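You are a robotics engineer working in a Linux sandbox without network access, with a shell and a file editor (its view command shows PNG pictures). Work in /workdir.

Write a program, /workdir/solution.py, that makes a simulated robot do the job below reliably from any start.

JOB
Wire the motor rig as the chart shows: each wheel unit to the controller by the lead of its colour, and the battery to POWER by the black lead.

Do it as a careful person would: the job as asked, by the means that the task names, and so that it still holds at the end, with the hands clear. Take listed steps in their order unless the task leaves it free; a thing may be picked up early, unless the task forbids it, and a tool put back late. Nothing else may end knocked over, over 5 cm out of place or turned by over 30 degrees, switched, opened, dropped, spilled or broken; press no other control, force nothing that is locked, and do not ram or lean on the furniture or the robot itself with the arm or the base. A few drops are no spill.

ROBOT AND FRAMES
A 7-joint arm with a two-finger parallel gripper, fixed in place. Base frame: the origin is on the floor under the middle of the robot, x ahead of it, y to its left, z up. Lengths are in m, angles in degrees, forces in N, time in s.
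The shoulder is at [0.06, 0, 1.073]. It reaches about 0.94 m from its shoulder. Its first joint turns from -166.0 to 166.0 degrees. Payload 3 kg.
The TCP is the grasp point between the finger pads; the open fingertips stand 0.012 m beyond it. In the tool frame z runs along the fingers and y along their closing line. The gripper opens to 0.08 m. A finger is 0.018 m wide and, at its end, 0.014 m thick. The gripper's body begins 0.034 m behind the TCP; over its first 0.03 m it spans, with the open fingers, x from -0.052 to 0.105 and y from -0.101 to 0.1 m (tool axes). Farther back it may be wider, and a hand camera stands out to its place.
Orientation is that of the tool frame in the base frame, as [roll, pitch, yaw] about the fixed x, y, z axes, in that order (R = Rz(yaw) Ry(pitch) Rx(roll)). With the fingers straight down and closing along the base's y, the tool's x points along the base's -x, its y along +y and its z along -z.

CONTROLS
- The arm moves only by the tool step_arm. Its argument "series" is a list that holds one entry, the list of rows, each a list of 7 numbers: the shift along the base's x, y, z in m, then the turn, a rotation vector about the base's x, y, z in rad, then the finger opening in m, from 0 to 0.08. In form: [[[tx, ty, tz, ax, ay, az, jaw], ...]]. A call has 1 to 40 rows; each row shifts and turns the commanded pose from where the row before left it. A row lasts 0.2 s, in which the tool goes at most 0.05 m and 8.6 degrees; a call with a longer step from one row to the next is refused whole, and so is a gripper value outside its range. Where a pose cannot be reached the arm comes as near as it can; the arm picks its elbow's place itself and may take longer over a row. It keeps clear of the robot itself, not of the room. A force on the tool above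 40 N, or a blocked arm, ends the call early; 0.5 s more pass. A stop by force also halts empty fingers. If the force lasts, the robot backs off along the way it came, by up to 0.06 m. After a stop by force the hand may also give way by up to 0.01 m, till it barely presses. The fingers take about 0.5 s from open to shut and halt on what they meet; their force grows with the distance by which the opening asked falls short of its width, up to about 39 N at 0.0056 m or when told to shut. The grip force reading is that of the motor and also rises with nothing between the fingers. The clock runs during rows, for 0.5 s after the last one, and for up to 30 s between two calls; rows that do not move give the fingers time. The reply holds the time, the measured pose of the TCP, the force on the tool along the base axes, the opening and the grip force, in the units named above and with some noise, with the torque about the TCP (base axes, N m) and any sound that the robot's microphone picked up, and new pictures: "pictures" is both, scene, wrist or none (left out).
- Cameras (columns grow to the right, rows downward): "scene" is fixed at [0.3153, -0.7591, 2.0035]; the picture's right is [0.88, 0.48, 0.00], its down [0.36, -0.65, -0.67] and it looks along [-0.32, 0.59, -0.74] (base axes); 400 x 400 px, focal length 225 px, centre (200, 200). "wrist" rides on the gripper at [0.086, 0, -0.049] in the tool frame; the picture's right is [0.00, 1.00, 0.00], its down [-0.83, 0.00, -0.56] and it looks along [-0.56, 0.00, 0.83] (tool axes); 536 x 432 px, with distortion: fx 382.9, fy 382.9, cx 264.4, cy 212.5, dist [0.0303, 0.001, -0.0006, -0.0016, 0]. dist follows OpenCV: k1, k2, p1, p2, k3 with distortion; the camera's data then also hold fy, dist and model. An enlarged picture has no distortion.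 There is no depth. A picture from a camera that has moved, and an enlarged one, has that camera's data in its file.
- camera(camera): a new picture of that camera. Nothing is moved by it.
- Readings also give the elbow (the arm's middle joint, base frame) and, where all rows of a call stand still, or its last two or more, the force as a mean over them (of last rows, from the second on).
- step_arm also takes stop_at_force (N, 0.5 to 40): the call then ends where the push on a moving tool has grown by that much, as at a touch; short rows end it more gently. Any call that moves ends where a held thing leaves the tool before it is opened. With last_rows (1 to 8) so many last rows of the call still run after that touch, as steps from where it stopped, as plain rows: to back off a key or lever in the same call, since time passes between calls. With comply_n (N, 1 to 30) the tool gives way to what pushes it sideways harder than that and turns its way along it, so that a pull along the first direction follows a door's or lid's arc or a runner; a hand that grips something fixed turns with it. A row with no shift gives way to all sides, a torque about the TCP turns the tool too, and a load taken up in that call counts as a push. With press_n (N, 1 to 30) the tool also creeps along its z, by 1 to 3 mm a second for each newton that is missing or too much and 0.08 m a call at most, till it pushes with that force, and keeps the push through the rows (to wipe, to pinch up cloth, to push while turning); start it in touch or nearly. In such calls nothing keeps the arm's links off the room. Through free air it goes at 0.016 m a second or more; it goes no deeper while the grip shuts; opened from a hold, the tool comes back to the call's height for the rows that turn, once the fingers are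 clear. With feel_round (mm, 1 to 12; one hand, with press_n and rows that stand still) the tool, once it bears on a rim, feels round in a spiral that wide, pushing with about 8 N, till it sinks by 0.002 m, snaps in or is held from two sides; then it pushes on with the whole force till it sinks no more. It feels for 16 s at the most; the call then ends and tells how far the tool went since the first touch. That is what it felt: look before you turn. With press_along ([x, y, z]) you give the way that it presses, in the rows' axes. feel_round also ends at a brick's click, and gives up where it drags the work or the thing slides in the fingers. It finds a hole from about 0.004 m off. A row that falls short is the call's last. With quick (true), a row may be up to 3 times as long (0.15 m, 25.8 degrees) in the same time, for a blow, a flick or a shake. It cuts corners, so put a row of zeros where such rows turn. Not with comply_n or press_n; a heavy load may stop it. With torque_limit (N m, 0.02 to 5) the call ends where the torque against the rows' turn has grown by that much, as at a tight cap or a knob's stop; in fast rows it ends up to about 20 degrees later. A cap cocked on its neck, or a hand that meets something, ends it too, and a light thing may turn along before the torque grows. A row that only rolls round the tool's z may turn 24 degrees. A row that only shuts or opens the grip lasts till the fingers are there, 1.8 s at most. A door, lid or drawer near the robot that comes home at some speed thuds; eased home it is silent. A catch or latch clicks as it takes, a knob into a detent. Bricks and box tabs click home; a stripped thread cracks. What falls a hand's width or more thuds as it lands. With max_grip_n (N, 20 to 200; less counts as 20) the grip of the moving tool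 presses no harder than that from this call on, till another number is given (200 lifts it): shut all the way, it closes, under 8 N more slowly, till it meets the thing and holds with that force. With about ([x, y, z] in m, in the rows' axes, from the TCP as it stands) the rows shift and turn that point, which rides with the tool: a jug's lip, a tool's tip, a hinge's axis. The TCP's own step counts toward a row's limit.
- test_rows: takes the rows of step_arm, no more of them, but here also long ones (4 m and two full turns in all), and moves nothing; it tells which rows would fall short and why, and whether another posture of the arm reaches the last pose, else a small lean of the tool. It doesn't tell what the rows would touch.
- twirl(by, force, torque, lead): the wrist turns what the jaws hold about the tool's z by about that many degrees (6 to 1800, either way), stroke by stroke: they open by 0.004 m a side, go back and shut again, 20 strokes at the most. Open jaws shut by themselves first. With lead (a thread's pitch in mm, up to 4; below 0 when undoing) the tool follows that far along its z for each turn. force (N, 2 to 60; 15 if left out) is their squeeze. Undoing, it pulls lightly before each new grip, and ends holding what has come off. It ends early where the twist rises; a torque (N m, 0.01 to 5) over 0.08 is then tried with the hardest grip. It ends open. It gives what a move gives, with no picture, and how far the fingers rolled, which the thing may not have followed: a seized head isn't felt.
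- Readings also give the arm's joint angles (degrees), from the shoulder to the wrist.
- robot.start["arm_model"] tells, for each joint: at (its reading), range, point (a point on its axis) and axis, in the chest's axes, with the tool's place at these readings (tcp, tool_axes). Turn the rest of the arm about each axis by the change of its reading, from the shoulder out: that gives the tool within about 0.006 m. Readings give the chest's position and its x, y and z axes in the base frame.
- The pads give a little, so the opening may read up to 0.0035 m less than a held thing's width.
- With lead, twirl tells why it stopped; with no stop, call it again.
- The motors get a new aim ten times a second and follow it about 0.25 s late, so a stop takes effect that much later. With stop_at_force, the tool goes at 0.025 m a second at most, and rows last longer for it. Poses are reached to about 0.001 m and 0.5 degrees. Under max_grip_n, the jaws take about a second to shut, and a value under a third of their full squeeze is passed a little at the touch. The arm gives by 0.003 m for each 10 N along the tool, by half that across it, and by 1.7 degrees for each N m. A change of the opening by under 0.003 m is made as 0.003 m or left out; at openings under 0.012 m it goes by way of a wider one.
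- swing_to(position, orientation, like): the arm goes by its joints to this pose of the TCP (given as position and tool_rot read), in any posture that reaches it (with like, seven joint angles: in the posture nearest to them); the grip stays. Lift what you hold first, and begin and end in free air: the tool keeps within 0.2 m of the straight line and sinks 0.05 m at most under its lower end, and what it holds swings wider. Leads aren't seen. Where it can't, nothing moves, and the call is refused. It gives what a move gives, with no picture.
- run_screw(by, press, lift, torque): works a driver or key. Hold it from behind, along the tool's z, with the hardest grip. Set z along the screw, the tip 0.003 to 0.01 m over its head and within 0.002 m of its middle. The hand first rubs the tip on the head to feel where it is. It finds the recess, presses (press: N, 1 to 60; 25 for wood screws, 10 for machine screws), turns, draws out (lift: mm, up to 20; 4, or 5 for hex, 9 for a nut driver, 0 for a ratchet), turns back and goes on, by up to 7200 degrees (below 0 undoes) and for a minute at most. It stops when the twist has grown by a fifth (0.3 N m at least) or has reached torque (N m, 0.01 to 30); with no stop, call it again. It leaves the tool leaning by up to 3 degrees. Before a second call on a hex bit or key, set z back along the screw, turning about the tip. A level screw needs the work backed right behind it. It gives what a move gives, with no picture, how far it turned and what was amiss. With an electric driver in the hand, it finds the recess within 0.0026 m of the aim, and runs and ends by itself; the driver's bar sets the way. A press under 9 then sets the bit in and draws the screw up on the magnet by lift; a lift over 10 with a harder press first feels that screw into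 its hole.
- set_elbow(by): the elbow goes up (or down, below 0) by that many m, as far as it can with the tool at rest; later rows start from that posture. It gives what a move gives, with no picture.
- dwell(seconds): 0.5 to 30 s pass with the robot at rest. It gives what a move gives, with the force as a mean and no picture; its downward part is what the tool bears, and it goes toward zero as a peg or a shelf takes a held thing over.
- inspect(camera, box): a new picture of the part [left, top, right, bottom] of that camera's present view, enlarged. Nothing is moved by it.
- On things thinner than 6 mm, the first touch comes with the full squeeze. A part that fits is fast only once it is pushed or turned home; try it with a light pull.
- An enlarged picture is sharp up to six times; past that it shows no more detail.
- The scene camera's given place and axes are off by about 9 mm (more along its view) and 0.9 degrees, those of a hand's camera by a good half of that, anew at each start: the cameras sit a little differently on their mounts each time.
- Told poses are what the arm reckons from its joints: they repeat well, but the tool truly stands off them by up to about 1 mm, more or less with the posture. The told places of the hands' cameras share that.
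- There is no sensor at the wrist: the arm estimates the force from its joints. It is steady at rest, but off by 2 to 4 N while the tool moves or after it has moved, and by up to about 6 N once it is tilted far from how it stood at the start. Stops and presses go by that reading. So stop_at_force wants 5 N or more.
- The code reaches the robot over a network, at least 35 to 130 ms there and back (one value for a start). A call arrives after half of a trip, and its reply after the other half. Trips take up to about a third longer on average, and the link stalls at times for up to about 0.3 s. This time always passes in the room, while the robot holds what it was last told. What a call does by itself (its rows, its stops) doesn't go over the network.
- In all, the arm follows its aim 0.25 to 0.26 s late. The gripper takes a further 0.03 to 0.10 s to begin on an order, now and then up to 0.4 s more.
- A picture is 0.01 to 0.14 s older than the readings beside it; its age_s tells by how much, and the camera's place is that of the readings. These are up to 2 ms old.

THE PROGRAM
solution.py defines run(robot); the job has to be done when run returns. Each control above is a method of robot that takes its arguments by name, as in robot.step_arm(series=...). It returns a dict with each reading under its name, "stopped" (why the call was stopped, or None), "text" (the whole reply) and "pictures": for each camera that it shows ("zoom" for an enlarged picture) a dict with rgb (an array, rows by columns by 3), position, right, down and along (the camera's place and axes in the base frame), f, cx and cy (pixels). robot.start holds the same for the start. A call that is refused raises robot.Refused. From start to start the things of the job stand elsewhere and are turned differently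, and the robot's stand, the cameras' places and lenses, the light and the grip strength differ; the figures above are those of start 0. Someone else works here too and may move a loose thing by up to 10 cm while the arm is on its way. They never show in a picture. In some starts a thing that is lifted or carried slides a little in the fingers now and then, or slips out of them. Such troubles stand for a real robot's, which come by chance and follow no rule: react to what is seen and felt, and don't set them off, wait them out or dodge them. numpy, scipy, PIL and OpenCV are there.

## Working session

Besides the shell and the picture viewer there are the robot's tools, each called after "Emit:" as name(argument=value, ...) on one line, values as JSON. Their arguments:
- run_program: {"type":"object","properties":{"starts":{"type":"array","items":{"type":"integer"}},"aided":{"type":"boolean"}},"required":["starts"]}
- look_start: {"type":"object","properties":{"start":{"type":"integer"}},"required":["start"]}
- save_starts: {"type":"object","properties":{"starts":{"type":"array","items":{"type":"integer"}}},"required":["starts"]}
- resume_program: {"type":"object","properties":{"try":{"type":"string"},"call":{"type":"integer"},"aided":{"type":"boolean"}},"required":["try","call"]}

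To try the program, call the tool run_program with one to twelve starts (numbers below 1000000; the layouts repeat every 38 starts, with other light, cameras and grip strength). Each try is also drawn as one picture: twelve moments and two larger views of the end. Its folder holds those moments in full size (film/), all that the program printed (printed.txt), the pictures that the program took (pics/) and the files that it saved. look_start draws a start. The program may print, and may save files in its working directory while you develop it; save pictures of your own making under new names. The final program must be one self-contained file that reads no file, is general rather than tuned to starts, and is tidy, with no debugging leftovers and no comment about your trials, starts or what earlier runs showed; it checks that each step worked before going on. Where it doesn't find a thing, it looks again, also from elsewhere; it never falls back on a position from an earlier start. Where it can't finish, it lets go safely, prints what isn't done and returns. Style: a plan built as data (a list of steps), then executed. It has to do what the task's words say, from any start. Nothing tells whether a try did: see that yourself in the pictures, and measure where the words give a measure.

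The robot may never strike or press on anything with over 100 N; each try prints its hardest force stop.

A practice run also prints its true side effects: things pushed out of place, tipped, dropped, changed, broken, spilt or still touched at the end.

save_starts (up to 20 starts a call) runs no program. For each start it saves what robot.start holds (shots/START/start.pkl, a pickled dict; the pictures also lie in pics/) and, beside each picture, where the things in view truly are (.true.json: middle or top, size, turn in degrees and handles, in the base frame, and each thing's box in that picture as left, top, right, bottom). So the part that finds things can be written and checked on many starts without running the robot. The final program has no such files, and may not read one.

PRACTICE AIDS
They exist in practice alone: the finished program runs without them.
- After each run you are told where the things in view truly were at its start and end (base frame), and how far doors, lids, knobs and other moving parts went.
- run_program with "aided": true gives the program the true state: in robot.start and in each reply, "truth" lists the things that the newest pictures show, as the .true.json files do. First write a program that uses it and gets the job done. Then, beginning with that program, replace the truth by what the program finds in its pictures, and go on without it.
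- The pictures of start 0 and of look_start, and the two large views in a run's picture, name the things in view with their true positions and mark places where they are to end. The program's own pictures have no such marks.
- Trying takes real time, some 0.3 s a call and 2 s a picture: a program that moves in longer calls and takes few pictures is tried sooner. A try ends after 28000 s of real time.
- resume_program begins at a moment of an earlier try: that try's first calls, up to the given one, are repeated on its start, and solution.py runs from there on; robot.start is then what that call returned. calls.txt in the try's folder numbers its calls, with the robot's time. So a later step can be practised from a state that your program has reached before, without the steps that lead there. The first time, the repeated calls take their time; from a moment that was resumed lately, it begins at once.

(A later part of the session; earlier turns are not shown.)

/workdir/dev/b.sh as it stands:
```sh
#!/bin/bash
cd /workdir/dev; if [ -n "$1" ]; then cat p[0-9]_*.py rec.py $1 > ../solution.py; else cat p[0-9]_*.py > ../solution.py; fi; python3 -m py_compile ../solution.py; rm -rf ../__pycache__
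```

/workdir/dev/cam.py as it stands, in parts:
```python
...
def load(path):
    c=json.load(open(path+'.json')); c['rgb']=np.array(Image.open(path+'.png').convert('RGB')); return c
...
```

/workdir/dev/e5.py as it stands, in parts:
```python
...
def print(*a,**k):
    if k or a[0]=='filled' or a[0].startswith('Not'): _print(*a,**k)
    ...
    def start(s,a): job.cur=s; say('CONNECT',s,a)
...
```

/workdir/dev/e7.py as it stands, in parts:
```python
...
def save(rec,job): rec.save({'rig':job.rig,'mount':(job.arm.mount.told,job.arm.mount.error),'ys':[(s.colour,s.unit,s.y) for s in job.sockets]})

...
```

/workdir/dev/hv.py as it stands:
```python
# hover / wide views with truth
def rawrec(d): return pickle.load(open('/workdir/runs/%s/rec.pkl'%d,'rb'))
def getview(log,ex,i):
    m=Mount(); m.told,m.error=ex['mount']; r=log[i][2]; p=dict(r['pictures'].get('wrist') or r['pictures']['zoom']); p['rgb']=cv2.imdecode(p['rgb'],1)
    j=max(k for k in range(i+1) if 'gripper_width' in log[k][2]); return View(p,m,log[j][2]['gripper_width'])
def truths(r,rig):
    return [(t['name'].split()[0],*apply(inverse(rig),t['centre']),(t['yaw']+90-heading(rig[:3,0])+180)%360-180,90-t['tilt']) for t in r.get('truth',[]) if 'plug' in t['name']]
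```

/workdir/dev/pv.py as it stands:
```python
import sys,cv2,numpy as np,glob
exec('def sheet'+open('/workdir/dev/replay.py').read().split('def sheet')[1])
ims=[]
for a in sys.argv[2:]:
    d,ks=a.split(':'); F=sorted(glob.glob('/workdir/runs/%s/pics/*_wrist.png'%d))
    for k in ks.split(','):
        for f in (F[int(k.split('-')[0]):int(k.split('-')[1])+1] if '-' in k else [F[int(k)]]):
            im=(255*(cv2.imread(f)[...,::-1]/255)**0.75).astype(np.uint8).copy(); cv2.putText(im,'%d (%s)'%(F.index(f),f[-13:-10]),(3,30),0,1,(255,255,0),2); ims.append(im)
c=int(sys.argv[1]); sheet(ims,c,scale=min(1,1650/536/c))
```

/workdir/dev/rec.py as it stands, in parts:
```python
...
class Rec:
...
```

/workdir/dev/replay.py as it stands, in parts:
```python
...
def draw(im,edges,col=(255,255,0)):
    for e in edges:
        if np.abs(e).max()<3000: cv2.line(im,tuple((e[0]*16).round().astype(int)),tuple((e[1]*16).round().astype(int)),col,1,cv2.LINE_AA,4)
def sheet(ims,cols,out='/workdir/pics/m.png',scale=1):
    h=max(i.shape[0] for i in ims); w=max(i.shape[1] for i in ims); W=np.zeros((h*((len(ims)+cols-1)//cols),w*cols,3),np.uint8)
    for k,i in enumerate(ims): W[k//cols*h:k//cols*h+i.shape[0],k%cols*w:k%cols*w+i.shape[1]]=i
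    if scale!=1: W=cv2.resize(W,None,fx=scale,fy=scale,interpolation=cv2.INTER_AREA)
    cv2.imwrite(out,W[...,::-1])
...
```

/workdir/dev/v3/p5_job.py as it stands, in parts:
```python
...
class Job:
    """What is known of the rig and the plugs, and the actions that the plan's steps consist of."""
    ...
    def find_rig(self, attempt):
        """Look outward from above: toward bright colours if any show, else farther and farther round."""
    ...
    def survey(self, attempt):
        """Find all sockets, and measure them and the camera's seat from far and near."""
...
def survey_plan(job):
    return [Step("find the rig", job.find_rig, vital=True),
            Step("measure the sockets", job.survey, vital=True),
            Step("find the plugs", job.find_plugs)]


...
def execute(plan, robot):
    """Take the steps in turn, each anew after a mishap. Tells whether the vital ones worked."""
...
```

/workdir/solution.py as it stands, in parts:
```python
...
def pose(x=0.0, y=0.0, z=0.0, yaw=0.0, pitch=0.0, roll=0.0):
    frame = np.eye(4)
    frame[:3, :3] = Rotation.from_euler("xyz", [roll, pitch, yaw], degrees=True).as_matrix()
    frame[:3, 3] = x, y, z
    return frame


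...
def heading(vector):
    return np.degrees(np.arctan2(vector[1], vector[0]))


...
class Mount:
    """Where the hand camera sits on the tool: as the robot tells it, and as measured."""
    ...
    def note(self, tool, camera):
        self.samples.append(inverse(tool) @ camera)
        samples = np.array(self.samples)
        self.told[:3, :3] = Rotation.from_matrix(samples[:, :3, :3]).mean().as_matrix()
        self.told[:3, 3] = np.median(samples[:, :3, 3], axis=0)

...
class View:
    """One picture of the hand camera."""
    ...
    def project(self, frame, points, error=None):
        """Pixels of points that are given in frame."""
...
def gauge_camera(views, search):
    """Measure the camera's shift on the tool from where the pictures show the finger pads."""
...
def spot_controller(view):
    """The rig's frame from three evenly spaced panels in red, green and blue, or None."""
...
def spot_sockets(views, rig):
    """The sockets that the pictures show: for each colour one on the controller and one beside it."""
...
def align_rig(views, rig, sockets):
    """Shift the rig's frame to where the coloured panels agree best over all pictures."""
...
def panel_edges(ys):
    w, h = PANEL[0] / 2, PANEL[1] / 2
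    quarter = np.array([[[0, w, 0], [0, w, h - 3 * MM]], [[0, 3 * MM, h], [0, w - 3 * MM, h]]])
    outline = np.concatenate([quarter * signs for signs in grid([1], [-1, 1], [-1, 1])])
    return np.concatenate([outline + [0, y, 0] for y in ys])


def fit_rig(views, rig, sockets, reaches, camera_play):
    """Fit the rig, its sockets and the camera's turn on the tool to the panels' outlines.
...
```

Emit:
run_program(starts=[49417,53218,57019,60820,64621,68422,72223,76024,79826,83627,87428,91229])

```text
start 49417: the program ran to its end; ended at 362 s after 182 calls; force stops 0; side effects: none; picture: runs/035_start49417/film.png
truly, at the start (base frame, m): red motor lead middle [0.317, 0.479, 0.743]; red motor plug middle [0.405, 0.579, 0.747], turned -63.0 degrees; red motor plug middle [0.45, 0.49, 0.747], turned -63.0 degrees; green motor lead middle [0.406, 0.327, 0.743]; green motor plug middle [0.512, 0.409, 0.747], turned -74.0 degrees; green motor plug middle [0.539, 0.313, 0.747], turned -74.0 degrees; blue motor lead middle [0.193, 0.638, 0.743]; blue motor plug middle [0.298, 0.721, 0.747], turned -74.0 degrees; blue motor plug middle [0.326, 0.625, 0.747], turned -74.0 degrees; black power lead middle [0.6, 0.14, 0.743]; black power plug middle [0.642, 0.267, 0.747], turned -40.0 degrees
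truly, at the end (base frame, m): red motor lead middle [0.378, 0.502, 0.758]; red motor plug middle [0.423, 0.628, 0.78], turned -45.0 degrees; red motor plug middle [0.498, 0.553, 0.78], turned -45.0 degrees; green motor lead middle [0.518, 0.37, 0.758]; green motor plug middle [0.531, 0.521, 0.78], turned -45.0 degrees; green motor plug middle [0.671, 0.381, 0.78], turned -45.0 degrees; blue motor lead middle [0.387, 0.522, 0.764]; blue motor plug middle [0.352, 0.699, 0.78], turned -45.0 degrees; blue motor plug middle [0.563, 0.488, 0.78], turned -45.0 degrees; black power lead middle [0.59, 0.3, 0.759]; black power plug middle [0.596, 0.456, 0.78], turned -45.0 degrees; black power plug middle [0.749, 0.303, 0.78], turned -45.0 degrees
The rig is wired.

start 53218: the program ran to its end; ended at 362 s after 184 calls; force stops 0; side effects: none; picture: runs/035_start53218/film.png
truly, at the start (base frame, m): red motor lead middle [0.243, 0.441, 0.743]; green motor plug middle [0.452, 0.358, 0.747], turned -35.0 degrees; blue motor lead middle [0.019, 0.46, 0.74]
truly, at the end (base frame, m): red motor lead middle [0.24, 0.499, 0.758]; red motor plug middle [0.282, 0.628, 0.78], turned -45.0 degrees; red motor plug middle [0.356, 0.553, 0.78], turned -45.0 degrees; green motor lead middle [0.375, 0.371, 0.758]; green motor plug middle [0.389, 0.521, 0.78], turned -45.0 degrees; green motor plug middle [0.529, 0.381, 0.78], turned -45.0 degrees; blue motor lead middle [0.245, 0.523, 0.764]; blue motor plug middle [0.211, 0.699, 0.78], turned -45.0 degrees; blue motor plug middle [0.422, 0.488, 0.78], turned -45.0 degrees; black power lead middle [0.45, 0.298, 0.759]; black power plug middle [0.454, 0.456, 0.78], turned -45.0 degrees; black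 power plug middle [0.607, 0.303, 0.78], turned -45.0 degrees
The rig is wired.

start 57019: the program ran to its end; ended at 370 s after 183 calls; force stops 0; side effects: none; picture: runs/035_start57019/film.png
truly, at the start (base frame, m): red motor lead middle [0.304, 0.478, 0.743]; red motor plug middle [0.324, 0.61, 0.747], turned -31.0 degrees; red motor plug middle [0.41, 0.559, 0.747], turned -31.0 degrees; green motor lead middle [0.33, 0.398, 0.744]; green motor plug middle [0.333, 0.532, 0.747], turned -23.0 degrees; green motor plug middle [0.425, 0.492, 0.747], turned -22.0 degrees; blue motor lead middle [0.144, 0.66, 0.743]; blue motor plug middle [0.238, 0.755, 0.747], turned -67.0 degrees; blue motor plug middle [0.278, 0.663, 0.747], turned -67.0 degrees; black power lead middle [0.486, 0.339, 0.743]; black power plug middle [0.504, 0.472, 0.747], turned -30.0 degrees; black power plug middle [0.591, 0.422, 0.747], turned -30.0 degrees
truly, at the end (base frame, m): red motor lead middle [0.31, 0.57, 0.758]; red motor plug middle [0.352, 0.699, 0.78], turned -45.0 degrees; red motor plug middle [0.427, 0.624, 0.78], turned -45.0 degrees; green motor lead middle [0.449, 0.439, 0.759]; green motor plug middle [0.46, 0.592, 0.78], turned -45.0 degrees; green motor plug middle [0.6, 0.452, 0.78], turned -45.0 degrees; blue motor lead middle [0.316, 0.594, 0.764]; blue motor plug middle [0.281, 0.77, 0.78], turned -45.0 degrees; blue motor plug middle [0.492, 0.559, 0.78], turned -45.0 degrees; black power lead middle [0.521, 0.369, 0.758]; black power plug middle [0.525, 0.527, 0.78], turned -45.0 degrees; black power plug middle [0.678, 0.374, 0.78], turned -45.0 degrees
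The rig is wired.

start 60820: the program ran to its end; ended at 367 s after 184 calls; force stops 0; side effects: none; picture: runs/035_start60820/film.png
truly, at the start (base frame, m): red motor lead middle [0.339, 0.233, 0.744]; red motor plug middle [0.406, 0.349, 0.747], turned -52.0 degrees; green motor lead middle [0.441, 0.23, 0.743]; green motor plug middle [0.515, 0.342, 0.747], turned -55.0 degrees; blue motor lead middle [0.181, 0.396, 0.743]; blue motor plug middle [0.209, 0.527, 0.747], turned -34.0 degrees; blue motor plug middle [0.292, 0.471, 0.747], turned -34.0 degrees; black power lead middle [0.443, 0.079, 0.742]; black power plug middle [0.546, 0.164, 0.747], turned -72.0 degrees
truly, at the end (base frame, m): red motor lead middle [0.335, 0.404, 0.758]; red motor plug middle [0.388, 0.522, 0.78], turned -45.0 degrees; red motor plug middle [0.463, 0.447, 0.78], turned -45.0 degrees; green motor lead middle [0.482, 0.265, 0.758]; green motor plug middle [0.495, 0.415, 0.78], turned -45.0 degrees; green motor plug middle [0.635, 0.275, 0.78], turned -45.0 degrees; blue motor lead middle [0.352, 0.417, 0.763]; blue motor plug middle [0.317, 0.593, 0.78], turned -45.0 degrees; blue motor plug middle [0.528, 0.382, 0.78], turned -45.0 degrees; black power lead middle [0.555, 0.194, 0.759]; black power plug middle [0.561, 0.35, 0.78], turned -45.0 degrees; black power plug middle [0.713, 0.197, 0.78], turned -45.0 degrees
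The rig is wired.

start 64621: the program ran to its end; ended at 404 s after 202 calls; force stops 0; side effects: none; picture: runs/035_start64621/film.png
truly, at the start (base frame, m): red motor lead middle [0.355, 0.378, 0.743]; red motor plug middle [0.407, 0.501, 0.747], turned -45.0 degrees; red motor plug middle [0.478, 0.431, 0.747], turned -45.0 degrees; green motor lead middle [0.461, 0.268, 0.743]; green motor plug middle [0.549, 0.369, 0.747], turned -63.0 degrees; green motor plug middle [0.594, 0.28, 0.747], turned -63.0 degrees; blue motor lead middle [0.222, 0.51, 0.743]; blue motor plug middle [0.314, 0.607, 0.747], turned -66.0 degrees; blue motor plug middle [0.355, 0.516, 0.747], turned -66.0 degrees; black power lead middle [0.49, 0.143, 0.743]; black power plug middle [0.515, 0.274, 0.747], turned -31.0 degrees
truly, at the end (base frame, m): red motor lead middle [0.381, 0.429, 0.758]; red motor plug middle [0.423, 0.558, 0.78], turned -45.0 degrees; red motor plug middle [0.498, 0.483, 0.78], turned -45.0 degrees; green motor lead middle [0.518, 0.3, 0.758]; green motor plug middle [0.531, 0.45, 0.78], turned -45.0 degrees; green motor plug middle [0.671, 0.31, 0.78], turned -45.0 degrees; blue motor lead middle [0.387, 0.452, 0.764]; blue motor plug middle [0.352, 0.628, 0.78], turned -45.0 degrees; blue motor plug middle [0.563, 0.418, 0.78], turned -45.0 degrees; black power lead middle [0.592, 0.227, 0.759]; black power plug middle [0.596, 0.385, 0.78], turned -45.0 degrees; black power plug middle [0.749, 0.232, 0.78], turned -45.0 degrees
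measure the sockets: not all sockets are made out
measure the sockets: the hand did not get there
The rig is wired.

start 68422: the program ran to its end; ended at 372 s after 181 calls; force stops 0; side effects: none; picture: runs/035_start68422/film.png
truly, at the start (base frame, m): red motor lead middle [0.241, 0.336, 0.743]; red motor plug middle [0.355, 0.404, 0.747], turned -81.0 degrees; red motor plug middle [0.371, 0.306, 0.747], turned -82.0 degrees; green motor lead middle [0.369, 0.266, 0.743]; green motor plug middle [0.429, 0.366, 0.747], turned -44.0 degrees; green motor plug middle [0.501, 0.297, 0.747], turned -44.0 degrees; blue motor lead middle [0.047, 0.553, 0.743]; blue motor plug middle [0.179, 0.532, 0.747], turned -77.0 degrees; black power lead middle [0.377, 0.145, 0.742]; black power plug middle [0.476, 0.236, 0.747], turned -69.0 degrees; black power plug middle [0.511, 0.142, 0.747], turned -69.0 degrees
truly, at the end (base frame, m): red motor lead middle [0.265, 0.474, 0.758]; red motor plug middle [0.317, 0.593, 0.78], turned -45.0 degrees; red motor plug middle [0.392, 0.518, 0.78], turned -45.0 degrees; green motor lead middle [0.404, 0.357, 0.758]; green motor plug middle [0.424, 0.486, 0.78], turned -45.0 degrees; green motor plug middle [0.564, 0.346, 0.78], turned -45.0 degrees; blue motor lead middle [0.281, 0.487, 0.762]; blue motor plug middle [0.246, 0.664, 0.78], turned -45.0 degrees; blue motor plug middle [0.457, 0.453, 0.78], turned -45.0 degrees; black power lead middle [0.484, 0.265, 0.759]; black power plug middle [0.49, 0.421, 0.78], turned -45.0 degrees; black power plug middle [0.642, 0.268, 0.78], turned -45.0 degrees
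The rig is wired.

start 72223: the program ran to its end; ended at 349 s after 183 calls; force stops 0; side effects: none; picture: runs/035_start72223/film.png
truly, at the start (base frame, m): red motor lead middle [0.236, 0.344, 0.743]; red motor plug middle [0.237, 0.477, 0.747], turned -21.0 degrees; red motor plug middle [0.33, 0.44, 0.747], turned -23.0 degrees; green motor lead middle [0.337, 0.286, 0.745]; green motor plug middle [0.375, 0.41, 0.747], turned -34.0 degrees; green motor plug middle [0.456, 0.354, 0.747], turned -49.0 degrees; blue motor lead middle [0.033, 0.517, 0.743]; blue motor plug middle [0.096, 0.634, 0.747], turned -50.0 degrees; blue motor plug middle [0.16, 0.557, 0.747], turned -50.0 degrees; black power lead middle [0.359, 0.295, 0.743]; black power plug middle [0.427, 0.408, 0.747], turned -51.0 degrees; black power plug middle [0.489, 0.33, 0.747], turned -49.0 degrees
truly, at the end (base frame, m): red motor lead middle [0.233, 0.506, 0.757]; red motor plug middle [0.282, 0.628, 0.78], turned -45.0 degrees; red motor plug middle [0.357, 0.553, 0.78], turned -45.0 degrees; green motor lead middle [0.376, 0.37, 0.758]; green motor plug middle [0.389, 0.521, 0.78], turned -45.0 degrees; green motor plug middle [0.529, 0.381, 0.78], turned -45.0 degrees; blue motor lead middle [0.245, 0.523, 0.764]; blue motor plug middle [0.211, 0.699, 0.78], turned -45.0 degrees; blue motor plug middle [0.422, 0.488, 0.78], turned -45.0 degrees; black power lead middle [0.451, 0.298, 0.758]; black power plug middle [0.455, 0.456, 0.78], turned -45.0 degrees; black power plug middle [0.607, 0.303, 0.78], turned -45.0 degrees
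The rig is wired.

start 76024: the program ran to its end; ended at 363 s after 182 calls; force stops 0; side effects: none; picture: runs/035_start76024/film.png
truly, at the start (base frame, m): red motor lead middle [0.271, 0.513, 0.743]; red motor plug middle [0.356, 0.616, 0.747], turned -62.0 degrees; red motor plug middle [0.404, 0.528, 0.747], turned -62.0 degrees; green motor lead middle [0.374, 0.329, 0.743]; green motor plug middle [0.379, 0.463, 0.747], turned -22.0 degrees; green motor plug middle [0.469, 0.422, 0.747], turned -24.0 degrees; blue motor lead middle [0.156, 0.576, 0.743]; blue motor plug middle [0.177, 0.707, 0.747], turned -31.0 degrees; blue motor plug middle [0.263, 0.656, 0.747], turned -31.0 degrees; black power lead middle [0.451, 0.24, 0.743]; black power plug middle [0.491, 0.368, 0.747], turned -35.0 degrees; black power plug middle [0.567, 0.304, 0.747], turned -42.0 degrees
truly, at the end (base frame, m): red motor lead middle [0.308, 0.572, 0.757]; red motor plug middle [0.352, 0.699, 0.78], turned -45.0 degrees; red motor plug middle [0.427, 0.624, 0.78], turned -45.0 degrees; green motor lead middle [0.449, 0.438, 0.76]; green motor plug middle [0.46, 0.591, 0.78], turned -45.0 degrees; green motor plug middle [0.6, 0.451, 0.78], turned -45.0 degrees; blue motor lead middle [0.317, 0.593, 0.763]; blue motor plug middle [0.282, 0.77, 0.78], turned -45.0 degrees; blue motor plug middle [0.492, 0.559, 0.78], turned -45.0 degrees; black power lead middle [0.522, 0.369, 0.758]; black power plug middle [0.525, 0.527, 0.78], turned -45.0 degrees; black power plug middle [0.678, 0.374, 0.78], turned -45.0 degrees
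The rig is wired.

start 79826: the program ran to its end; ended at 354 s after 180 calls; force stops 0; side effects: none; picture: runs/035_start79826/film.png
truly, at the start (base frame, m): red motor lead middle [0.273, 0.405, 0.743]; green motor lead middle [0.463, 0.279, 0.744]; green motor plug middle [0.489, 0.41, 0.747], turned -33.0 degrees; green motor plug middle [0.573, 0.355, 0.747], turned -33.0 degrees; black power lead middle [0.489, 0.16, 0.743]; black power plug middle [0.495, 0.294, 0.747], turned -27.0 degrees; black power plug middle [0.586, 0.252, 0.747], turned -25.0 degrees
truly, at the end (base frame, m): red motor lead middle [0.343, 0.466, 0.757]; red motor plug middle [0.388, 0.593, 0.78], turned -45.0 degrees; red motor plug middle [0.463, 0.518, 0.78], turned -45.0 degrees; green motor lead middle [0.484, 0.333, 0.758]; green motor plug middle [0.495, 0.486, 0.78], turned -45.0 degrees; green motor plug middle [0.635, 0.346, 0.78], turned -45.0 degrees; blue motor lead middle [0.352, 0.487, 0.764]; blue motor plug middle [0.317, 0.664, 0.78], turned -45.0 degrees; blue motor plug middle [0.528, 0.453, 0.78], turned -45.0 degrees; black power lead middle [0.557, 0.263, 0.758]; black power plug middle [0.56, 0.421, 0.78], turned -45.0 degrees; black power plug middle [0.713, 0.268, 0.78], turned -45.0 degrees
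The rig is wired.

start 83627: the program ran to its end; ended at 385 s after 189 calls; force stops 0; side effects: none; picture: runs/035_start83627/film.png
truly, at the start (base frame, m): red motor lead middle [0.308, 0.384, 0.743]; red motor plug middle [0.435, 0.424, 0.747], turned -51.0 degrees; green motor lead middle [0.343, 0.346, 0.744]; green motor plug middle [0.399, 0.467, 0.747], turned -47.0 degrees; green motor plug middle [0.468, 0.394, 0.747], turned -47.0 degrees; blue motor lead middle [0.08, 0.488, 0.741]; black power lead middle [0.404, 0.191, 0.742]; black power plug middle [0.454, 0.315, 0.747], turned -44.0 degrees; black power plug middle [0.526, 0.246, 0.747], turned -44.0 degrees
truly, at the end (base frame, m): red motor lead middle [0.283, 0.53, 0.758]; red motor plug middle [0.317, 0.664, 0.78], turned -45.0 degrees; red motor plug middle [0.392, 0.589, 0.78], turned -45.0 degrees; green motor lead middle [0.397, 0.434, 0.761]; green motor plug middle [0.424, 0.556, 0.78], turned -45.0 degrees; green motor plug middle [0.564, 0.416, 0.78], turned -45.0 degrees; blue motor lead middle [0.283, 0.557, 0.763]; blue motor plug middle [0.246, 0.734, 0.78], turned -45.0 degrees; blue motor plug middle [0.457, 0.524, 0.78], turned -45.0 degrees; black power lead middle [0.484, 0.336, 0.759]; black power plug middle [0.49, 0.491, 0.78], turned -45.0 degrees; black power plug middle [0.642, 0.339, 0.78], turned -45.0 degrees
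The rig is wired.

start 87428: the program ran to its end; ended at 387 s after 191 calls; force stops 0; side effects: none; picture: runs/035_start87428/film.png
truly, at the start (base frame, m): red motor lead middle [0.426, 0.468, 0.743]; green motor lead middle [0.528, 0.355, 0.743]; green motor plug middle [0.657, 0.391, 0.747], turned -52.0 degrees; blue motor lead middle [0.31, 0.531, 0.743]; black power lead middle [0.516, 0.178, 0.74]; black power plug middle [0.508, 0.311, 0.747], turned -18.0 degrees; black power plug middle [0.603, 0.28, 0.747], turned -18.0 degrees
truly, at the end (base frame, m): red motor lead middle [0.414, 0.537, 0.757]; red motor plug middle [0.459, 0.664, 0.78], turned -45.0 degrees; red motor plug middle [0.534, 0.589, 0.78], turned -45.0 degrees; green motor lead middle [0.564, 0.396, 0.757]; green motor plug middle [0.566, 0.555, 0.78], turned -42.0 degrees; green motor plug middle [0.706, 0.416, 0.78], turned -45.0 degrees; blue motor lead middle [0.423, 0.558, 0.764]; blue motor plug middle [0.388, 0.734, 0.78], turned -45.0 degrees; blue motor plug middle [0.599, 0.524, 0.78], turned -45.0 degrees; black power lead middle [0.627, 0.333, 0.759]; black power plug middle [0.631, 0.491, 0.78], turned -45.0 degrees; black power plug middle [0.784, 0.338, 0.78], turned -45.0 degrees
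The rig is wired.

start 91229: the program ran to its end; ended at 472 s after 223 calls; force stops 0; side effects: none; picture: runs/035_start91229/film.png
truly, at the start (base frame, m): green motor lead middle [0.526, 0.307, 0.743]; green motor plug middle [0.658, 0.339, 0.747], turned -53.0 degrees; blue motor lead middle [0.236, 0.591, 0.743]; black power lead middle [0.538, 0.184, 0.742]; black power plug middle [0.575, 0.315, 0.747], turned -36.0 degrees; black power plug middle [0.655, 0.247, 0.747], turned -41.0 degrees
truly, at the end (base frame, m): red motor lead middle [0.447, 0.504, 0.758]; red motor plug middle [0.494, 0.628, 0.78], turned -45.0 degrees; red motor plug middle [0.569, 0.553, 0.78], turned -45.0 degrees; green motor lead middle [0.588, 0.371, 0.758]; green motor plug middle [0.601, 0.521, 0.78], turned -45.0 degrees; green motor plug middle [0.741, 0.381, 0.78], turned -45.0 degrees; blue motor lead middle [0.458, 0.522, 0.764]; blue motor plug middle [0.423, 0.699, 0.78], turned -45.0 degrees; blue motor plug middle [0.634, 0.488, 0.78], turned -45.0 degrees; black power lead middle [0.663, 0.298, 0.759]; black power plug middle [0.667, 0.456, 0.78], turned -45.0 degrees; black power plug middle [0.819, 0.303, 0.78], turned -45.0 degrees
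connect the blue lead to the wheel unit: the plug has slid too far in the fingers
The rig is wired.
```

```bash
cd /workdir; head -32 runs/035_start64621/calls.txt | tr '\n' ';'; python3 dev/pv.py 5 035_start64621:0-19; cat dev/replay.py | head -80; cat dev/rec.py | head -80
```

```text
1 3.2 s step_arm;2 5.7 s step_arm;3 7.3 s step_arm;4 9.7 s step_arm;5 13.3 s step_arm;6 15.2 s step_arm;7 17.0 s step_arm;8 18.9 s step_arm;9 23.4 s step_arm;10 26.2 s step_arm;11 29.7 s step_arm;12 30.9 s set_elbow;13 32.7 s step_arm;14 33.8 s set_elbow;15 35.6 s step_arm;16 36.5 s set_elbow;17 37.7 s step_arm;18 38.7 s set_elbow;19 41.5 s step_arm;20 44.0 s set_elbow;21 46.2 s step_arm;22 48.4 s set_elbow;23 51.3 s step_arm;24 53.1 s step_arm;25 54.9 s step_arm;26 56.8 s step_arm;27 70.3 s step_arm;28 72.6 s step_arm;29 75.1 s step_arm;30 77.3 s step_arm;31 78.6 s step_arm;32 81.8 s step_arm;import pickle,sys,glob
exec(''.join(open('/workdir/dev/'+f).read() for f in sorted(f.split('/')[-1] for f in glob.glob('/workdir/dev/p[0-9]_*.py')))+open('/workdir/dev/rec.py').read())
def loadrec(d):
    log,extra=pickle.load(open(glob.glob('/workdir/runs/%03d_*/rec.pkl'%d)[0],'rb'))
    for n,k,r in log:
        for v in r['pictures'].values(): v['rgb']=cv2.imdecode(v['rgb'],1)
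    return log,extra
class Play:
    def __init__(s,log): s.log=log; s.i=0; s.start=log[0][2]; s.Refused=KeyError
    def __getattr__(s,n):
        def call(**kw):
            s.i+=1; return s.log[s.i][2]
        return call
def loadrec(d):
    log,extra=pickle.load(open('/workdir/runs/%s/rec.pkl'%d,'rb'))
    for n,k,r in log:
        for v in r['pictures'].values(): v['rgb']=cv2.imdecode(v['rgb'],1)
    return log,extra
def draw(im,edges,col=(255,255,0)):
    for e in edges:
        if np.abs(e).max()<3000: cv2.line(im,tuple((e[0]*16).round().astype(int)),tuple((e[1]*16).round().astype(int)),col,1,cv2.LINE_AA,4)
def sheet(ims,cols,out='/workdir/pics/m.png',scale=1):
    h=max(i.shape[0] for i in ims); w=max(i.shape[1] for i in ims); W=np.zeros((h*((len(ims)+cols-1)//cols),w*cols,3),np.uint8)
    for k,i in enumerate(ims): W[k//cols*h:k//cols*h+i.shape[0],k%cols*w:k%cols*w+i.shape[1]]=i
    if scale!=1: W=cv2.resize(W,None,fx=scale,fy=scale,interpolation=cv2.INTER_AREA)
    cv2.imwrite(out,W[...,::-1])
def txt(im,s,y=14): cv2.putText(im,s,(3,y),0,0.45,(255,255,0),1,cv2.LINE_AA)

# ======== development only
import pickle, time
np.set_printoptions(suppress=True, linewidth=170, precision=2)
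class Rec:
    def __init__(s, robot):
        s._r=robot; s.start=robot.start; s.Refused=robot.Refused; s.log=[]; s.truth=robot.start.get('truth',[]); s._add('start',{},robot.start)
    def _add(s,name,kw,r):
        q=dict(r); q['pictures']={k:{**v,'rgb':cv2.imencode('.png',np.asarray(v['rgb']))[1]} for k,v in (r.get('pictures') or {}).items()}
        if r.get('truth') and q['pictures']: s.truth=r['truth']
        s.log.append((name,kw,q))
    def __getattr__(s,name):
        def call(**kw):
            r=getattr(s._r,name)(**kw); s._add(name,kw,r); return r
        return call
    def save(s,extra=None): pickle.dump((s.log,extra),open('rec.pkl','wb'))
def tplugs(rec,job,colour):
    out=[]
    for t in rec.truth:
        if 'plug' in t['name'] and colour in t['name']:
            out.append(np.r_[apply(inverse(job.rig),t['centre'])*1000,(t['yaw']+90-heading(job.rig[:3,0])+180)%360-180,90-t['tilt']].round(1))
    return out
def pl(p): return '(%.1f %.1f yaw %.0f%s s%.2f)'%(p.x*1000,p.y*1000,p.yaw,' R%d'%p.roll if p.roll else '',p.score)
```

View /workdir/pics/m.png

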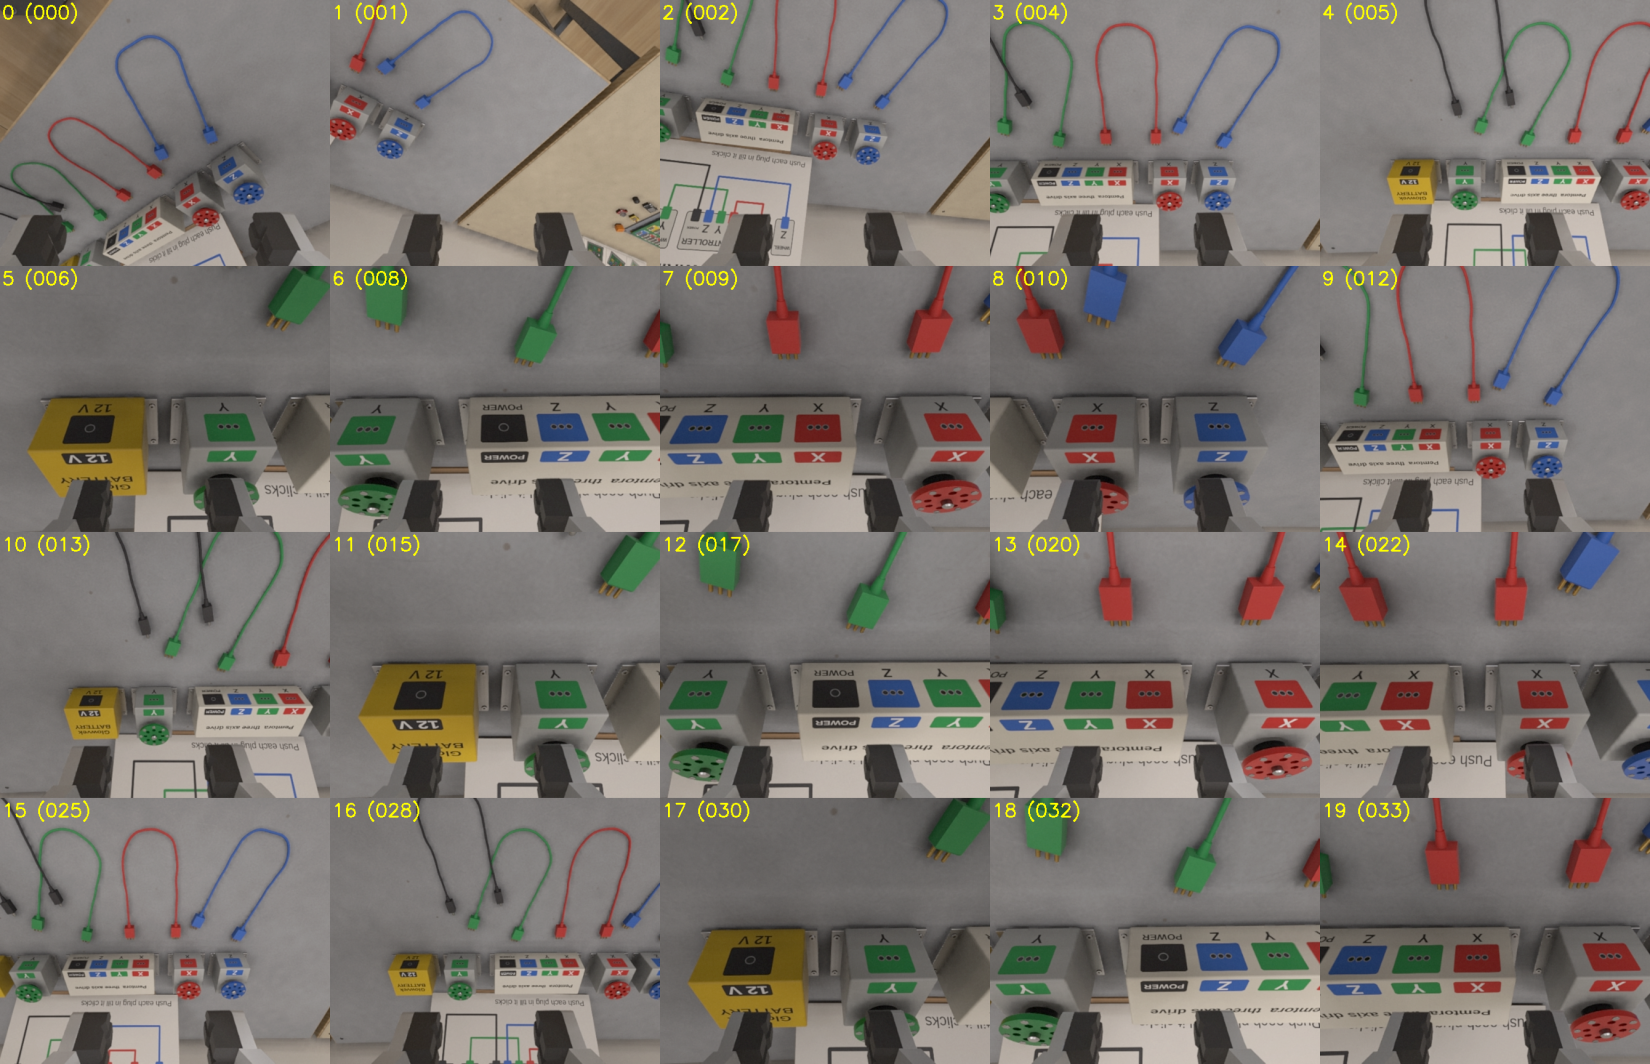

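Emit:
save_starts(starts=[64621])

```text
shots/64621: start.pkl, pics/000_scene.true.json, pics/000_wrist.true.json
```

```bash
cd /workdir; cat runs/035_start64621/pics/004_wrist.json; echo; cat dev/e5.py; ls shots | tr '\n' ' '
```

```text
{"position": [0.2237, 0.2951, 1.1323], "right": [-0.7138, 0.7003, -0.0001], "down": [0.5791, 0.5903, 0.5623], "along": [0.3939, 0.4014, -0.8269], "f": 382.9, "cx": 264.4, "cy": 212.5, "fy": 382.9, "dist": [0.0303, 0.001, -0.0006, -0.0016, 0], "model": "radial", "age_s": 0.103}
_print=print
def print(*a,**k):
    if k or a[0]=='filled' or a[0].startswith('Not'): _print(*a,**k)
U=np.array([1e3,1e3,1e3,1,1,1])
LIMIT=1100
def instrument(job,rec):
    out=open('log.txt','w'); arm=job.arm; job.ev=[]; job.gaps=[]
    def say(*a): print('[%d]'%(len(rec.log)-1),*a,file=out,flush=True)
    def ev(s): job.ev.append('%d:%s'%(len(rec.log)-1,s))
    def wrap(name,after=None,before=None,o=job):
        f=getattr(o,name)
        def g(*a,**k):
            if before: before(*a)
            try: r=f(*a,**k)
            except Trouble as e:
                if not hasattr(e,'said'): e.said=1; say('  TROUBLE in',name,e); ev(str(e).replace('the ','')[:24] if 'arm was' not in str(e) else str(e)[20:60])
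                raise
            if after: after(r,*a)
            return r
        setattr(o,name,g)
    near=lambda c,p: min(tplugs(rec,job,c)+[np.zeros(5)],key=lambda t:np.linalg.norm(t[:3]-p*1000))
    wrap('find_rig'); wrap('survey'); wrap('check')
    wrap('find_plugs',lambda r,a:say('rig',job.rig[:3,3]*1000,round(heading(job.rig[:3,0]),2),'mount',arm.mount.error*U,'\n',*[c+''.join(map(pl,p)) for c,p in job.plugs.items()]))
    def start(s,a): job.cur=s; say('CONNECT',s,a)
    wrap('connect',before=start)
    def aside(s,c,a): job.cur=s; say('ASIDE',s,a); ev('aside')
    wrap('move_aside',before=aside)
    def saw(r,v,*a):
        if hasattr(job,'cur'): c=job.cur.colour; say('  saw',c,*map(pl,r.get(c,[])),*tplugs(rec,job,c))
    wrap('note_plugs',saw)
    looks=lambda:sum(bool(r['pictures']) for n,k,r in rec.log)
    def loc0(s): job.n0=looks()
    wrap('locate',lambda r,s:ev('search%d'%(looks()-job.n0)) if looks()-job.n0>1 else 0,loc0)
    wrap('pick',lambda r,p,a:say('  picked',arm.opening,arm.reading['grasp_force'],job.held.values*U,'cover',job.held.covered(arm.last_view),job.held.tangled))
    wrap('drag_out',lambda r,*a:(say('  DRAG',r),ev('drag%d'%r)))
    wrap('lay_down',before=lambda *a:say('  LAY DOWN'))
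    wrap('press_home',before=lambda s,g:(say('  PRESS HOME',g),ev('press')))
    def pres(seen,s):
        P=inverse(job.rig)@arm.last_view.tool@job.held.frame; c=apply(P,[-0.0005,0,0]); t=near(s.colour,c)
        say('  hold',job.held.values*U,*(('err',c*1000-t[:3],round(np.degrees(-P[2,0])-t[4],1),'yaw',t[3]) if t.any() else ()))
    wrap('present',pres)
    def mv(r,*a):
        if arm.reading['time_s']>LIMIT: raise SystemError('too long')
        if 'feel_round' in rec.log[-1][1]: ev('feel')
        if 'pop' in str(arm.reading.get('heard')): ev('POP')
        if arm.reading['stopped']: say('    STOP',arm.reading['stopped'][:200])
        if job.held is not None and hasattr(job,'cur') and job.depth()>-0.0025:
            P=inverse(job.rig@pose(0,job.cur.y))@arm.tool@job.held.tip; say('      ',(P[:3,3]*1000).round(1),'F',(arm.force@job.rig[:3,:3]).round(1),arm.reading.get('heard',''))
        elif arm.reading.get('heard'): say('    heard',arm.reading['heard'])
    wrap('move',mv,o=arm)
    wrap('lift_elbow',lambda r:ev('elbow') if rec.log[-1][0]=='set_elbow' else 0,o=arm)
    global gap_at
    g0=gap_at
    def gap_at(v,r,s):
        g=g0(v,r,s); job.gaps.append('-' if g is None else '%.1f'%(g*1000)); return g
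    job.wrap=wrap; job.say=say; job.note=ev
_run=run; _Job=Job
def tweak(job): pass
def run(robot):
    global Job
    rec=Rec(robot); job=_Job(rec); instrument(job,rec); tweak(job); Job=lambda r:job
    try:
        _run(rec); job.arm.look()
    finally:
        print('filled',sum(s.filled for s in job.sockets),*job.ev,'|',*job.gaps[-8:]); rec.save({'rig':job.rig,'mount':(job.arm.mount.told,job.arm.mount.error),'ys':[(s.colour,s.unit,s.y) for s in job.sockets]})
0 1 10 11 12 13 14 15 16 17 18 19 2 3 4 5 6 64621 7 8 9 
```

```bash
cd /workdir; cmp solution.py dev/v3/solution.py && echo same; cat > dev/t20.py <<'E'
import json,sys
exec(open('/workdir/dev/replay.py').read())
def pic(f):
    d=json.load(open(f[:-4]+'.json')); d['rgb']=cv2.imread(f)[...,::-1]; return d
S=pickle.load(open('/workdir/shots/64621/start.pkl','rb'))
def mk(run):
    m=Mount(); v=View(S['pictures']['wrist'],m,.08); m.note(pose(*S['position'],*S['tool_rot'][::-1]),v.told)
    F=sorted(glob.glob('/workdir/runs/%s/pics/*_wrist.png'%run))
    return m,[View(pic(f),m,.04) for f in F[:22]]
if __name__=='__main__':
    m,V=mk('035_start64621')
    U=np.array([1e3,1e3,1e3,1,1,1])
    print(gauge_camera([V[1]],True),m.error*U); rig=spot_controller(V[2]); print(rig[:3,3],heading(rig[:3,0]))
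    ims=[]
    for far,near in ((V[3:5],V[5:9]),(V[9:11],V[11:15]),(V[15:17],V[17:21])):
        print('gauge',gauge_camera(far,True),m.error*U)
        rig=next((r for r in map(spot_controller,far) if r is not None),rig); print(rig[:3,3]*1000,heading(rig[:3,0]))
        for reaches in ((4,2),(3,2)):
            so=spot_sockets(far,rig); print([(s.colour,s.unit[0],round(s.y*1000)) for s in so])
            rig,seen=fit_rig(far,rig,so,reaches,0.01); print(rig[:3,3]*1000,heading(rig[:3,0]))
        rig=align_rig(far+near,rig,so); print('align',rig[:3,3]*1000)
        for reaches in ((5,3),(2,)):
            gauge_camera(far+near,False); rig,seen=fit_rig(far+near,rig,so,reaches,0.5); print(rig[:3,3]*1000,heading(rig[:3,0]),m.error*U)
        print(seen,[round(s.y*1000,1) for s in so])
        if not ims:
            for v in far+near:
                im=v.rgb.astype(np.uint8).copy(); draw(im,v.project(rig,panel_edges([s.y for s in so]))); ims.append(im)
    sheet(ims,3)
E
python3 dev/t20.py
```

```text
same
True [ 3.32  1.78 -1.02  0.    0.    0.  ]
[0.56 0.44 0.78] 45.49041632462596
gauge True [ 3.33  1.78 -1.01  0.    0.    0.  ]
[558.47 438.52 782.71] 45.9079974033754
[('red', 'c', 67), ('red', 'w', 173), ('green', 'c', 22), ('green', 'w', -176), ('blue', 'c', -24), ('blue', 'w', 272), ('black', 'c', -70), ('black', 'b', -288)]
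[558.84 438.89 778.6 ] 44.900015981492075
[('red', 'c', 72), ('red', 'w', 178), ('green', 'c', 26), ('green', 'w', -171), ('blue', 'c', -20), ('blue', 'w', 279), ('black', 'c', -66), ('black', 'b', -282)]
[558.91 438.96 778.43] 44.852016808245374
align [558.19 438.26 780.43]
[559.85 439.91 780.07] 45.13870517807783 [ 3.34  1.68 -1.4  -0.24 -0.26 -1.07]
[559.81 439.86 780.01] 45.143296522824876 [ 3.37  1.64 -1.42 -0.23 -0.26 -1.08]
[[1.   1.   1.   0.62 1.   1.   1.   0.  ]
 [1.   1.   1.   1.   1.   0.   1.   1.  ]
 [0.   0.   0.   1.   0.   0.   0.   1.  ]
 [0.12 0.   0.5  0.5  0.5  0.   0.5  0.  ]
 [1.   1.   1.   0.   1.   0.   0.12 0.  ]
 [0.   1.   0.   0.   0.   1.   0.   0.  ]] [np.float64(74.8), np.float64(180.7), np.float64(28.8), np.float64(-169.4), np.float64(-17.2), np.float64(280.1), np.float64(-63.3), np.float64(-279.8)]
gauge True [ 3.37  1.64 -1.42 -0.23 -0.26 -1.08]
[557.34 444.82 779.37] 44.65048426987962
[('red', 'c', 70), ('red', 'w', 176), ('green', 'c', 23), ('green', 'w', -175), ('blue', 'c', -23), ('blue', 'w', 277), ('black', 'c', -69), ('black', 'b', -285)]
[555.39 442.89 779.13] 44.96972017408438
[('red', 'c', 67), ('red', 'w', 173), ('green', 'c', 21), ('green', 'w', -177), ('blue', 'c', -25), ('blue', 'w', 273), ('black', 'c', -71), ('black', 'b', -287)]
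[555.39 442.9  779.13] 44.9482786852376
align [554.68 442.19 781.13]
[556.66 444.17 781.01] 45.064499409853035 [ 3.35  1.7  -1.4  -0.19 -0.44 -0.97]
[556.61 444.12 781.02] 45.076091274153285 [ 3.4   1.66 -1.43 -0.19 -0.43 -0.97]
[[1.   1.   1.   0.   1.   1.   1.   0.  ]
 [1.   0.   1.   1.   1.   0.   1.   1.  ]
 [0.   0.   0.   1.   0.   0.   0.   1.  ]
 [0.12 0.   1.   1.   1.   0.   1.   0.  ]
 [1.   1.   1.   0.   1.   0.   0.12 0.  ]
 [1.   1.   0.88 0.   0.   0.12 0.   0.  ]] [np.float64(68.5), np.float64(174.4), np.float64(22.6), np.float64(-175.6), np.float64(-23.4), np.float64(274.2), np.float64(-69.4), np.float64(-285.8)]
gauge True [ 3.43  1.66 -1.42 -0.19 -0.43 -0.97]
[557.24 444.75 783.11] 44.964679975104595
[('red', 'c', 69), ('red', 'w', 175), ('green', 'c', 22), ('green', 'w', -176), ('blue', 'c', -24), ('blue', 'w', 275), ('black', 'c', -69), ('black', 'b', -286)]
[555.39 442.9  779.06] 44.74796116015416
[('red', 'c', 68), ('red', 'w', 174), ('green', 'c', 22), ('green', 'w', -176), ('blue', 'c', -24), ('blue', 'w', 275), ('black', 'c', -70), ('black', 'b', -286)]
[555.4  442.91 779.05] 44.77128536376838
align [554.69 442.2  780.05]
[555.96 443.46 780.11] 44.98550633650831 [ 3.36  1.66 -1.49 -0.2  -0.16 -1.06]
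[555.96 443.46 780.05] 44.977174982328755 [ 3.38  1.64 -1.44 -0.2  -0.16 -1.05]
[[1.   1.   1.   1.   1.   1.   1.   0.  ]
 [1.   1.   1.   1.   1.   0.38 1.   1.  ]
 [0.   0.   0.   1.   0.   0.   0.   1.  ]
 [0.25 0.   1.   1.   1.   0.   1.   0.  ]
 [1.   1.   1.   0.   1.   0.   0.12 0.  ]
 [0.   1.   0.   0.   0.   1.   0.   0.  ]] [np.float64(68.9), np.float64(175.1), np.float64(22.9), np.float64(-174.9), np.float64(-23.1), np.float64(275.3), np.float64(-69.1), np.float64(-284.7)]
```

```bash
cd /workdir/dev; cat el.py | head -40; cat > e10.py <<'E'
def run(robot):
    rec=Rec(robot); job=Job(rec)
    execute(survey_plan(job)[:2],rec)
    for i,(n,k,r) in enumerate(rec.log):
        print(i,n[:5],r['time_s'],len(k.get('series',[[]])[0]),np.round(r['position'],3),np.round(r['joint angles']).astype(int),np.round(r['elbow'],2),[p['age_s'] for p in r['pictures'].values() if 'age_s' in p])
    rec.save()
E
bash b.sh e10.py
```

```text
exec(open('/workdir/dev/replay.py').read()); exec(open('/workdir/dev/hv.py').read())
for d in [p.split('/')[-1] for a in sys.argv[1:] for p in sorted(glob.glob('/workdir/runs/'+a))]:
    log,ex=rawrec(d); S=np.array([0.06,0,1.073]); out=[]; J=[]; oor=[]
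    for i,(n,k,r) in enumerate(log):
        if 'elbow' not in r: continue
        u=np.array(r['position'])-S; u[2]=0; u/=np.linalg.norm(u); e=np.array(r['elbow'])-S
        out.append(np.cross(u,e)[2]); J.append(r['joint angles'])
        if 'out of reach' in r['text']: oor.append(i)
    out=np.array(out)*100; J=np.array(J)
    print(d,out[::len(out)//10].round().astype(int),'max %.0f'%abs(out).max(),'j1',J[:,0].min(),J[:,0].max(),'j4min',J[:,3].min(),'oor',oor[:4])
```

Emit:
run_program(starts=[64621], aided=true)

```text
start 64621: the program ran to its end; ended at 19 s after 8 calls; force stops 0; side effects: none; picture: runs/037_start64621/film.png
truly, at the start (base frame, m): red motor lead middle [0.355, 0.378, 0.743]; red motor plug middle [0.407, 0.501, 0.747], turned -45.0 degrees; red motor plug middle [0.478, 0.431, 0.747], turned -45.0 degrees; green motor lead middle [0.461, 0.268, 0.743]; green motor plug middle [0.549, 0.369, 0.747], turned -63.0 degrees; green motor plug middle [0.594, 0.28, 0.747], turned -63.0 degrees; blue motor lead middle [0.222, 0.51, 0.743]; blue motor plug middle [0.314, 0.607, 0.747], turned -66.0 degrees; blue motor plug middle [0.355, 0.516, 0.747], turned -66.0 degrees; black power lead middle [0.49, 0.143, 0.743]; black power plug middle [0.515, 0.274, 0.747], turned -31.0 degrees
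truly, at the end (base frame, m): red motor lead middle [0.355, 0.378, 0.743]; red motor plug middle [0.407, 0.501, 0.747], turned -45.0 degrees; green motor lead middle [0.461, 0.268, 0.743]; blue motor lead middle [0.222, 0.51, 0.743]; blue motor plug middle [0.314, 0.607, 0.747], turned -66.0 degrees; blue motor plug middle [0.355, 0.516, 0.747], turned -66.0 degrees; black power lead middle [0.49, 0.143, 0.743]; wiring chart middle [0.761, 0.571, 0.873], turned -47.0 degrees
0 start 0.0 0 [0.15 0.51 1.05] [ 80  -4   1 126   0  58  80] [0.07 0.06 1.39] [0.103, 0.1]
1 step_ 3.2 13 [0.14 0.44 1.15] [ 87 -23  -6 132  -3  66   2] [ 0.07 -0.05  1.4 ] [0.103]
2 step_ 5.7 8 [0.32 0.37 1.15] [ 74 -24 -16 131  -7  67   6] [ 0.07 -0.06  1.39] [0.101]
3 step_ 7.3 4 [0.28 0.36 1.08] [ 73 -23 -15 140  -6  62  17] [ 0.07 -0.05  1.4 ] [0.103]
4 step_ 9.7 9 [0.49 0.16 1.08] [ 60 -20 -37 134 -14  63 -14] [ 0.08 -0.07  1.39] [0.101]
5 step_ 13.5 10 [0.68 0.24 0.86] [ 48  37 -29 106  36  36 -48] [0.26 0.16 1.28] [0.091]
6 step_ 15.3 6 [0.58 0.35 0.86] [ 64  31 -30 117  33  30 -34] [0.19 0.18 1.31] [0.102]
7 step_ 17.2 6 [0.47 0.46 0.86] [ 80  30 -31 120  30  27 -17] [0.14 0.21 1.31] [0.112]
8 step_ 19.0 6 [0.36 0.56 0.86] [ 93  33 -32 114  26  30   0] [0.09 0.24 1.3 ] [0.103]
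```

```bash
cd /workdir/dev; cat > e10.py <<'E'
def run(robot):
    rec=Rec(robot); job=Job(rec)
    job.find_rig(0)
    for a in range(3):
        try: job.survey(a); print('ok',a,len(rec.log)-1)
        except Trouble as e: print(a,e,len(rec.log)-1)
    for i,(n,k,r) in enumerate(rec.log):
        print(i,n[:5],r['time_s'],len(k.get('series',[[]])[0]),np.round(r['position'],3),np.round(r['joint angles']).astype(int),np.round(r['elbow'],2))
    rec.save()
E
bash b.sh e10.py; cd ..; python3 - <<'E'
import json,glob,numpy as np
from scipy.spatial.transform import Rotation as R
for run in ('035_start64621','037_start64621'):
  for f in sorted(glob.glob(f'runs/{run}/pics/*_wrist.json'))[3:22]:
    d=json.load(open(f)); M=np.column_stack([d[k] for k in ('right','down','along')])
    print(f[-14:-11],d['position'],R.from_matrix(M).as_euler('xyz',degrees=True).round(1),d['age_s'])
E
```

```text
004 [0.2237, 0.2951, 1.1323] [145.8   0.  135.5] 0.103
005 [0.4233, 0.0997, 1.1329] [145.8  -0.  135.6] 0.101
006 [0.6165, 0.1779, 0.897] [135.9  -0.2 134.9] 0.109
008 [0.5105, 0.2844, 0.8976] [ 1.359e+02 -1.000e-01  1.348e+02] 0.119
009 [0.4037, 0.3912, 0.8968] [135.9   0.2 134.9] 0.12
010 [0.2986, 0.4972, 0.8967] [135.9   0.2 134.8] 0.097
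012 [0.2446, 0.3495, 1.0894] [145.9  -0.2 134.9] 0.105
013 [0.4713, 0.1236, 1.0887] [ 1.46e+02 -1.00e-01  1.35e+02] 0.115
015 [0.6179, 0.1771, 0.8978] [136.    0.2 135.1] 0.093
017 [0.5124, 0.2835, 0.898] [135.9   0.2 135.1] 0.09
020 [0.4054, 0.3894, 0.8978] [1.359e+02 1.000e-01 1.351e+02] 0.103
022 [0.3655, 0.4288, 0.8974] [1.359e+02 1.000e-01 1.350e+02] 0.093
025 [0.2244, 0.269, 1.1681] [145.5  -0.  134.7] 0.1
028 [0.3802, 0.1136, 1.1688] [145.7   0.2 135. ] 0.101
030 [0.6161, 0.1783, 0.8971] [ 1.358e+02 -1.000e-01  1.347e+02] 0.12
032 [0.5106, 0.2849, 0.8982] [ 1.357e+02 -1.000e-01  1.347e+02] 0.101
033 [0.4046, 0.3909, 0.8973] [ 1.357e+02 -1.000e-01  1.349e+02] 0.091
034 [0.2987, 0.4973, 0.898] [ 1.356e+02 -1.000e-01  1.350e+02] 0.101
036 [0.2227, 0.56, 0.8563] [136.    0.2 117.8] 0.119
004 [0.2252, 0.2956, 1.1313] [ 1.460e+02 -1.000e-01  1.356e+02] 0.103
005 [0.4256, 0.1002, 1.1316] [ 1.461e+02 -1.000e-01  1.355e+02] 0.101
006 [0.6165, 0.1769, 0.8971] [135.8   0.2 135.1] 0.091
008 [0.5112, 0.2834, 0.8975] [135.8   0.3 135.1] 0.102
009 [0.4054, 0.3898, 0.8968] [135.8   0.2 135.1] 0.112
010 [0.2991, 0.4961, 0.8963] [1.357e+02 1.000e-01 1.349e+02] 0.103
```

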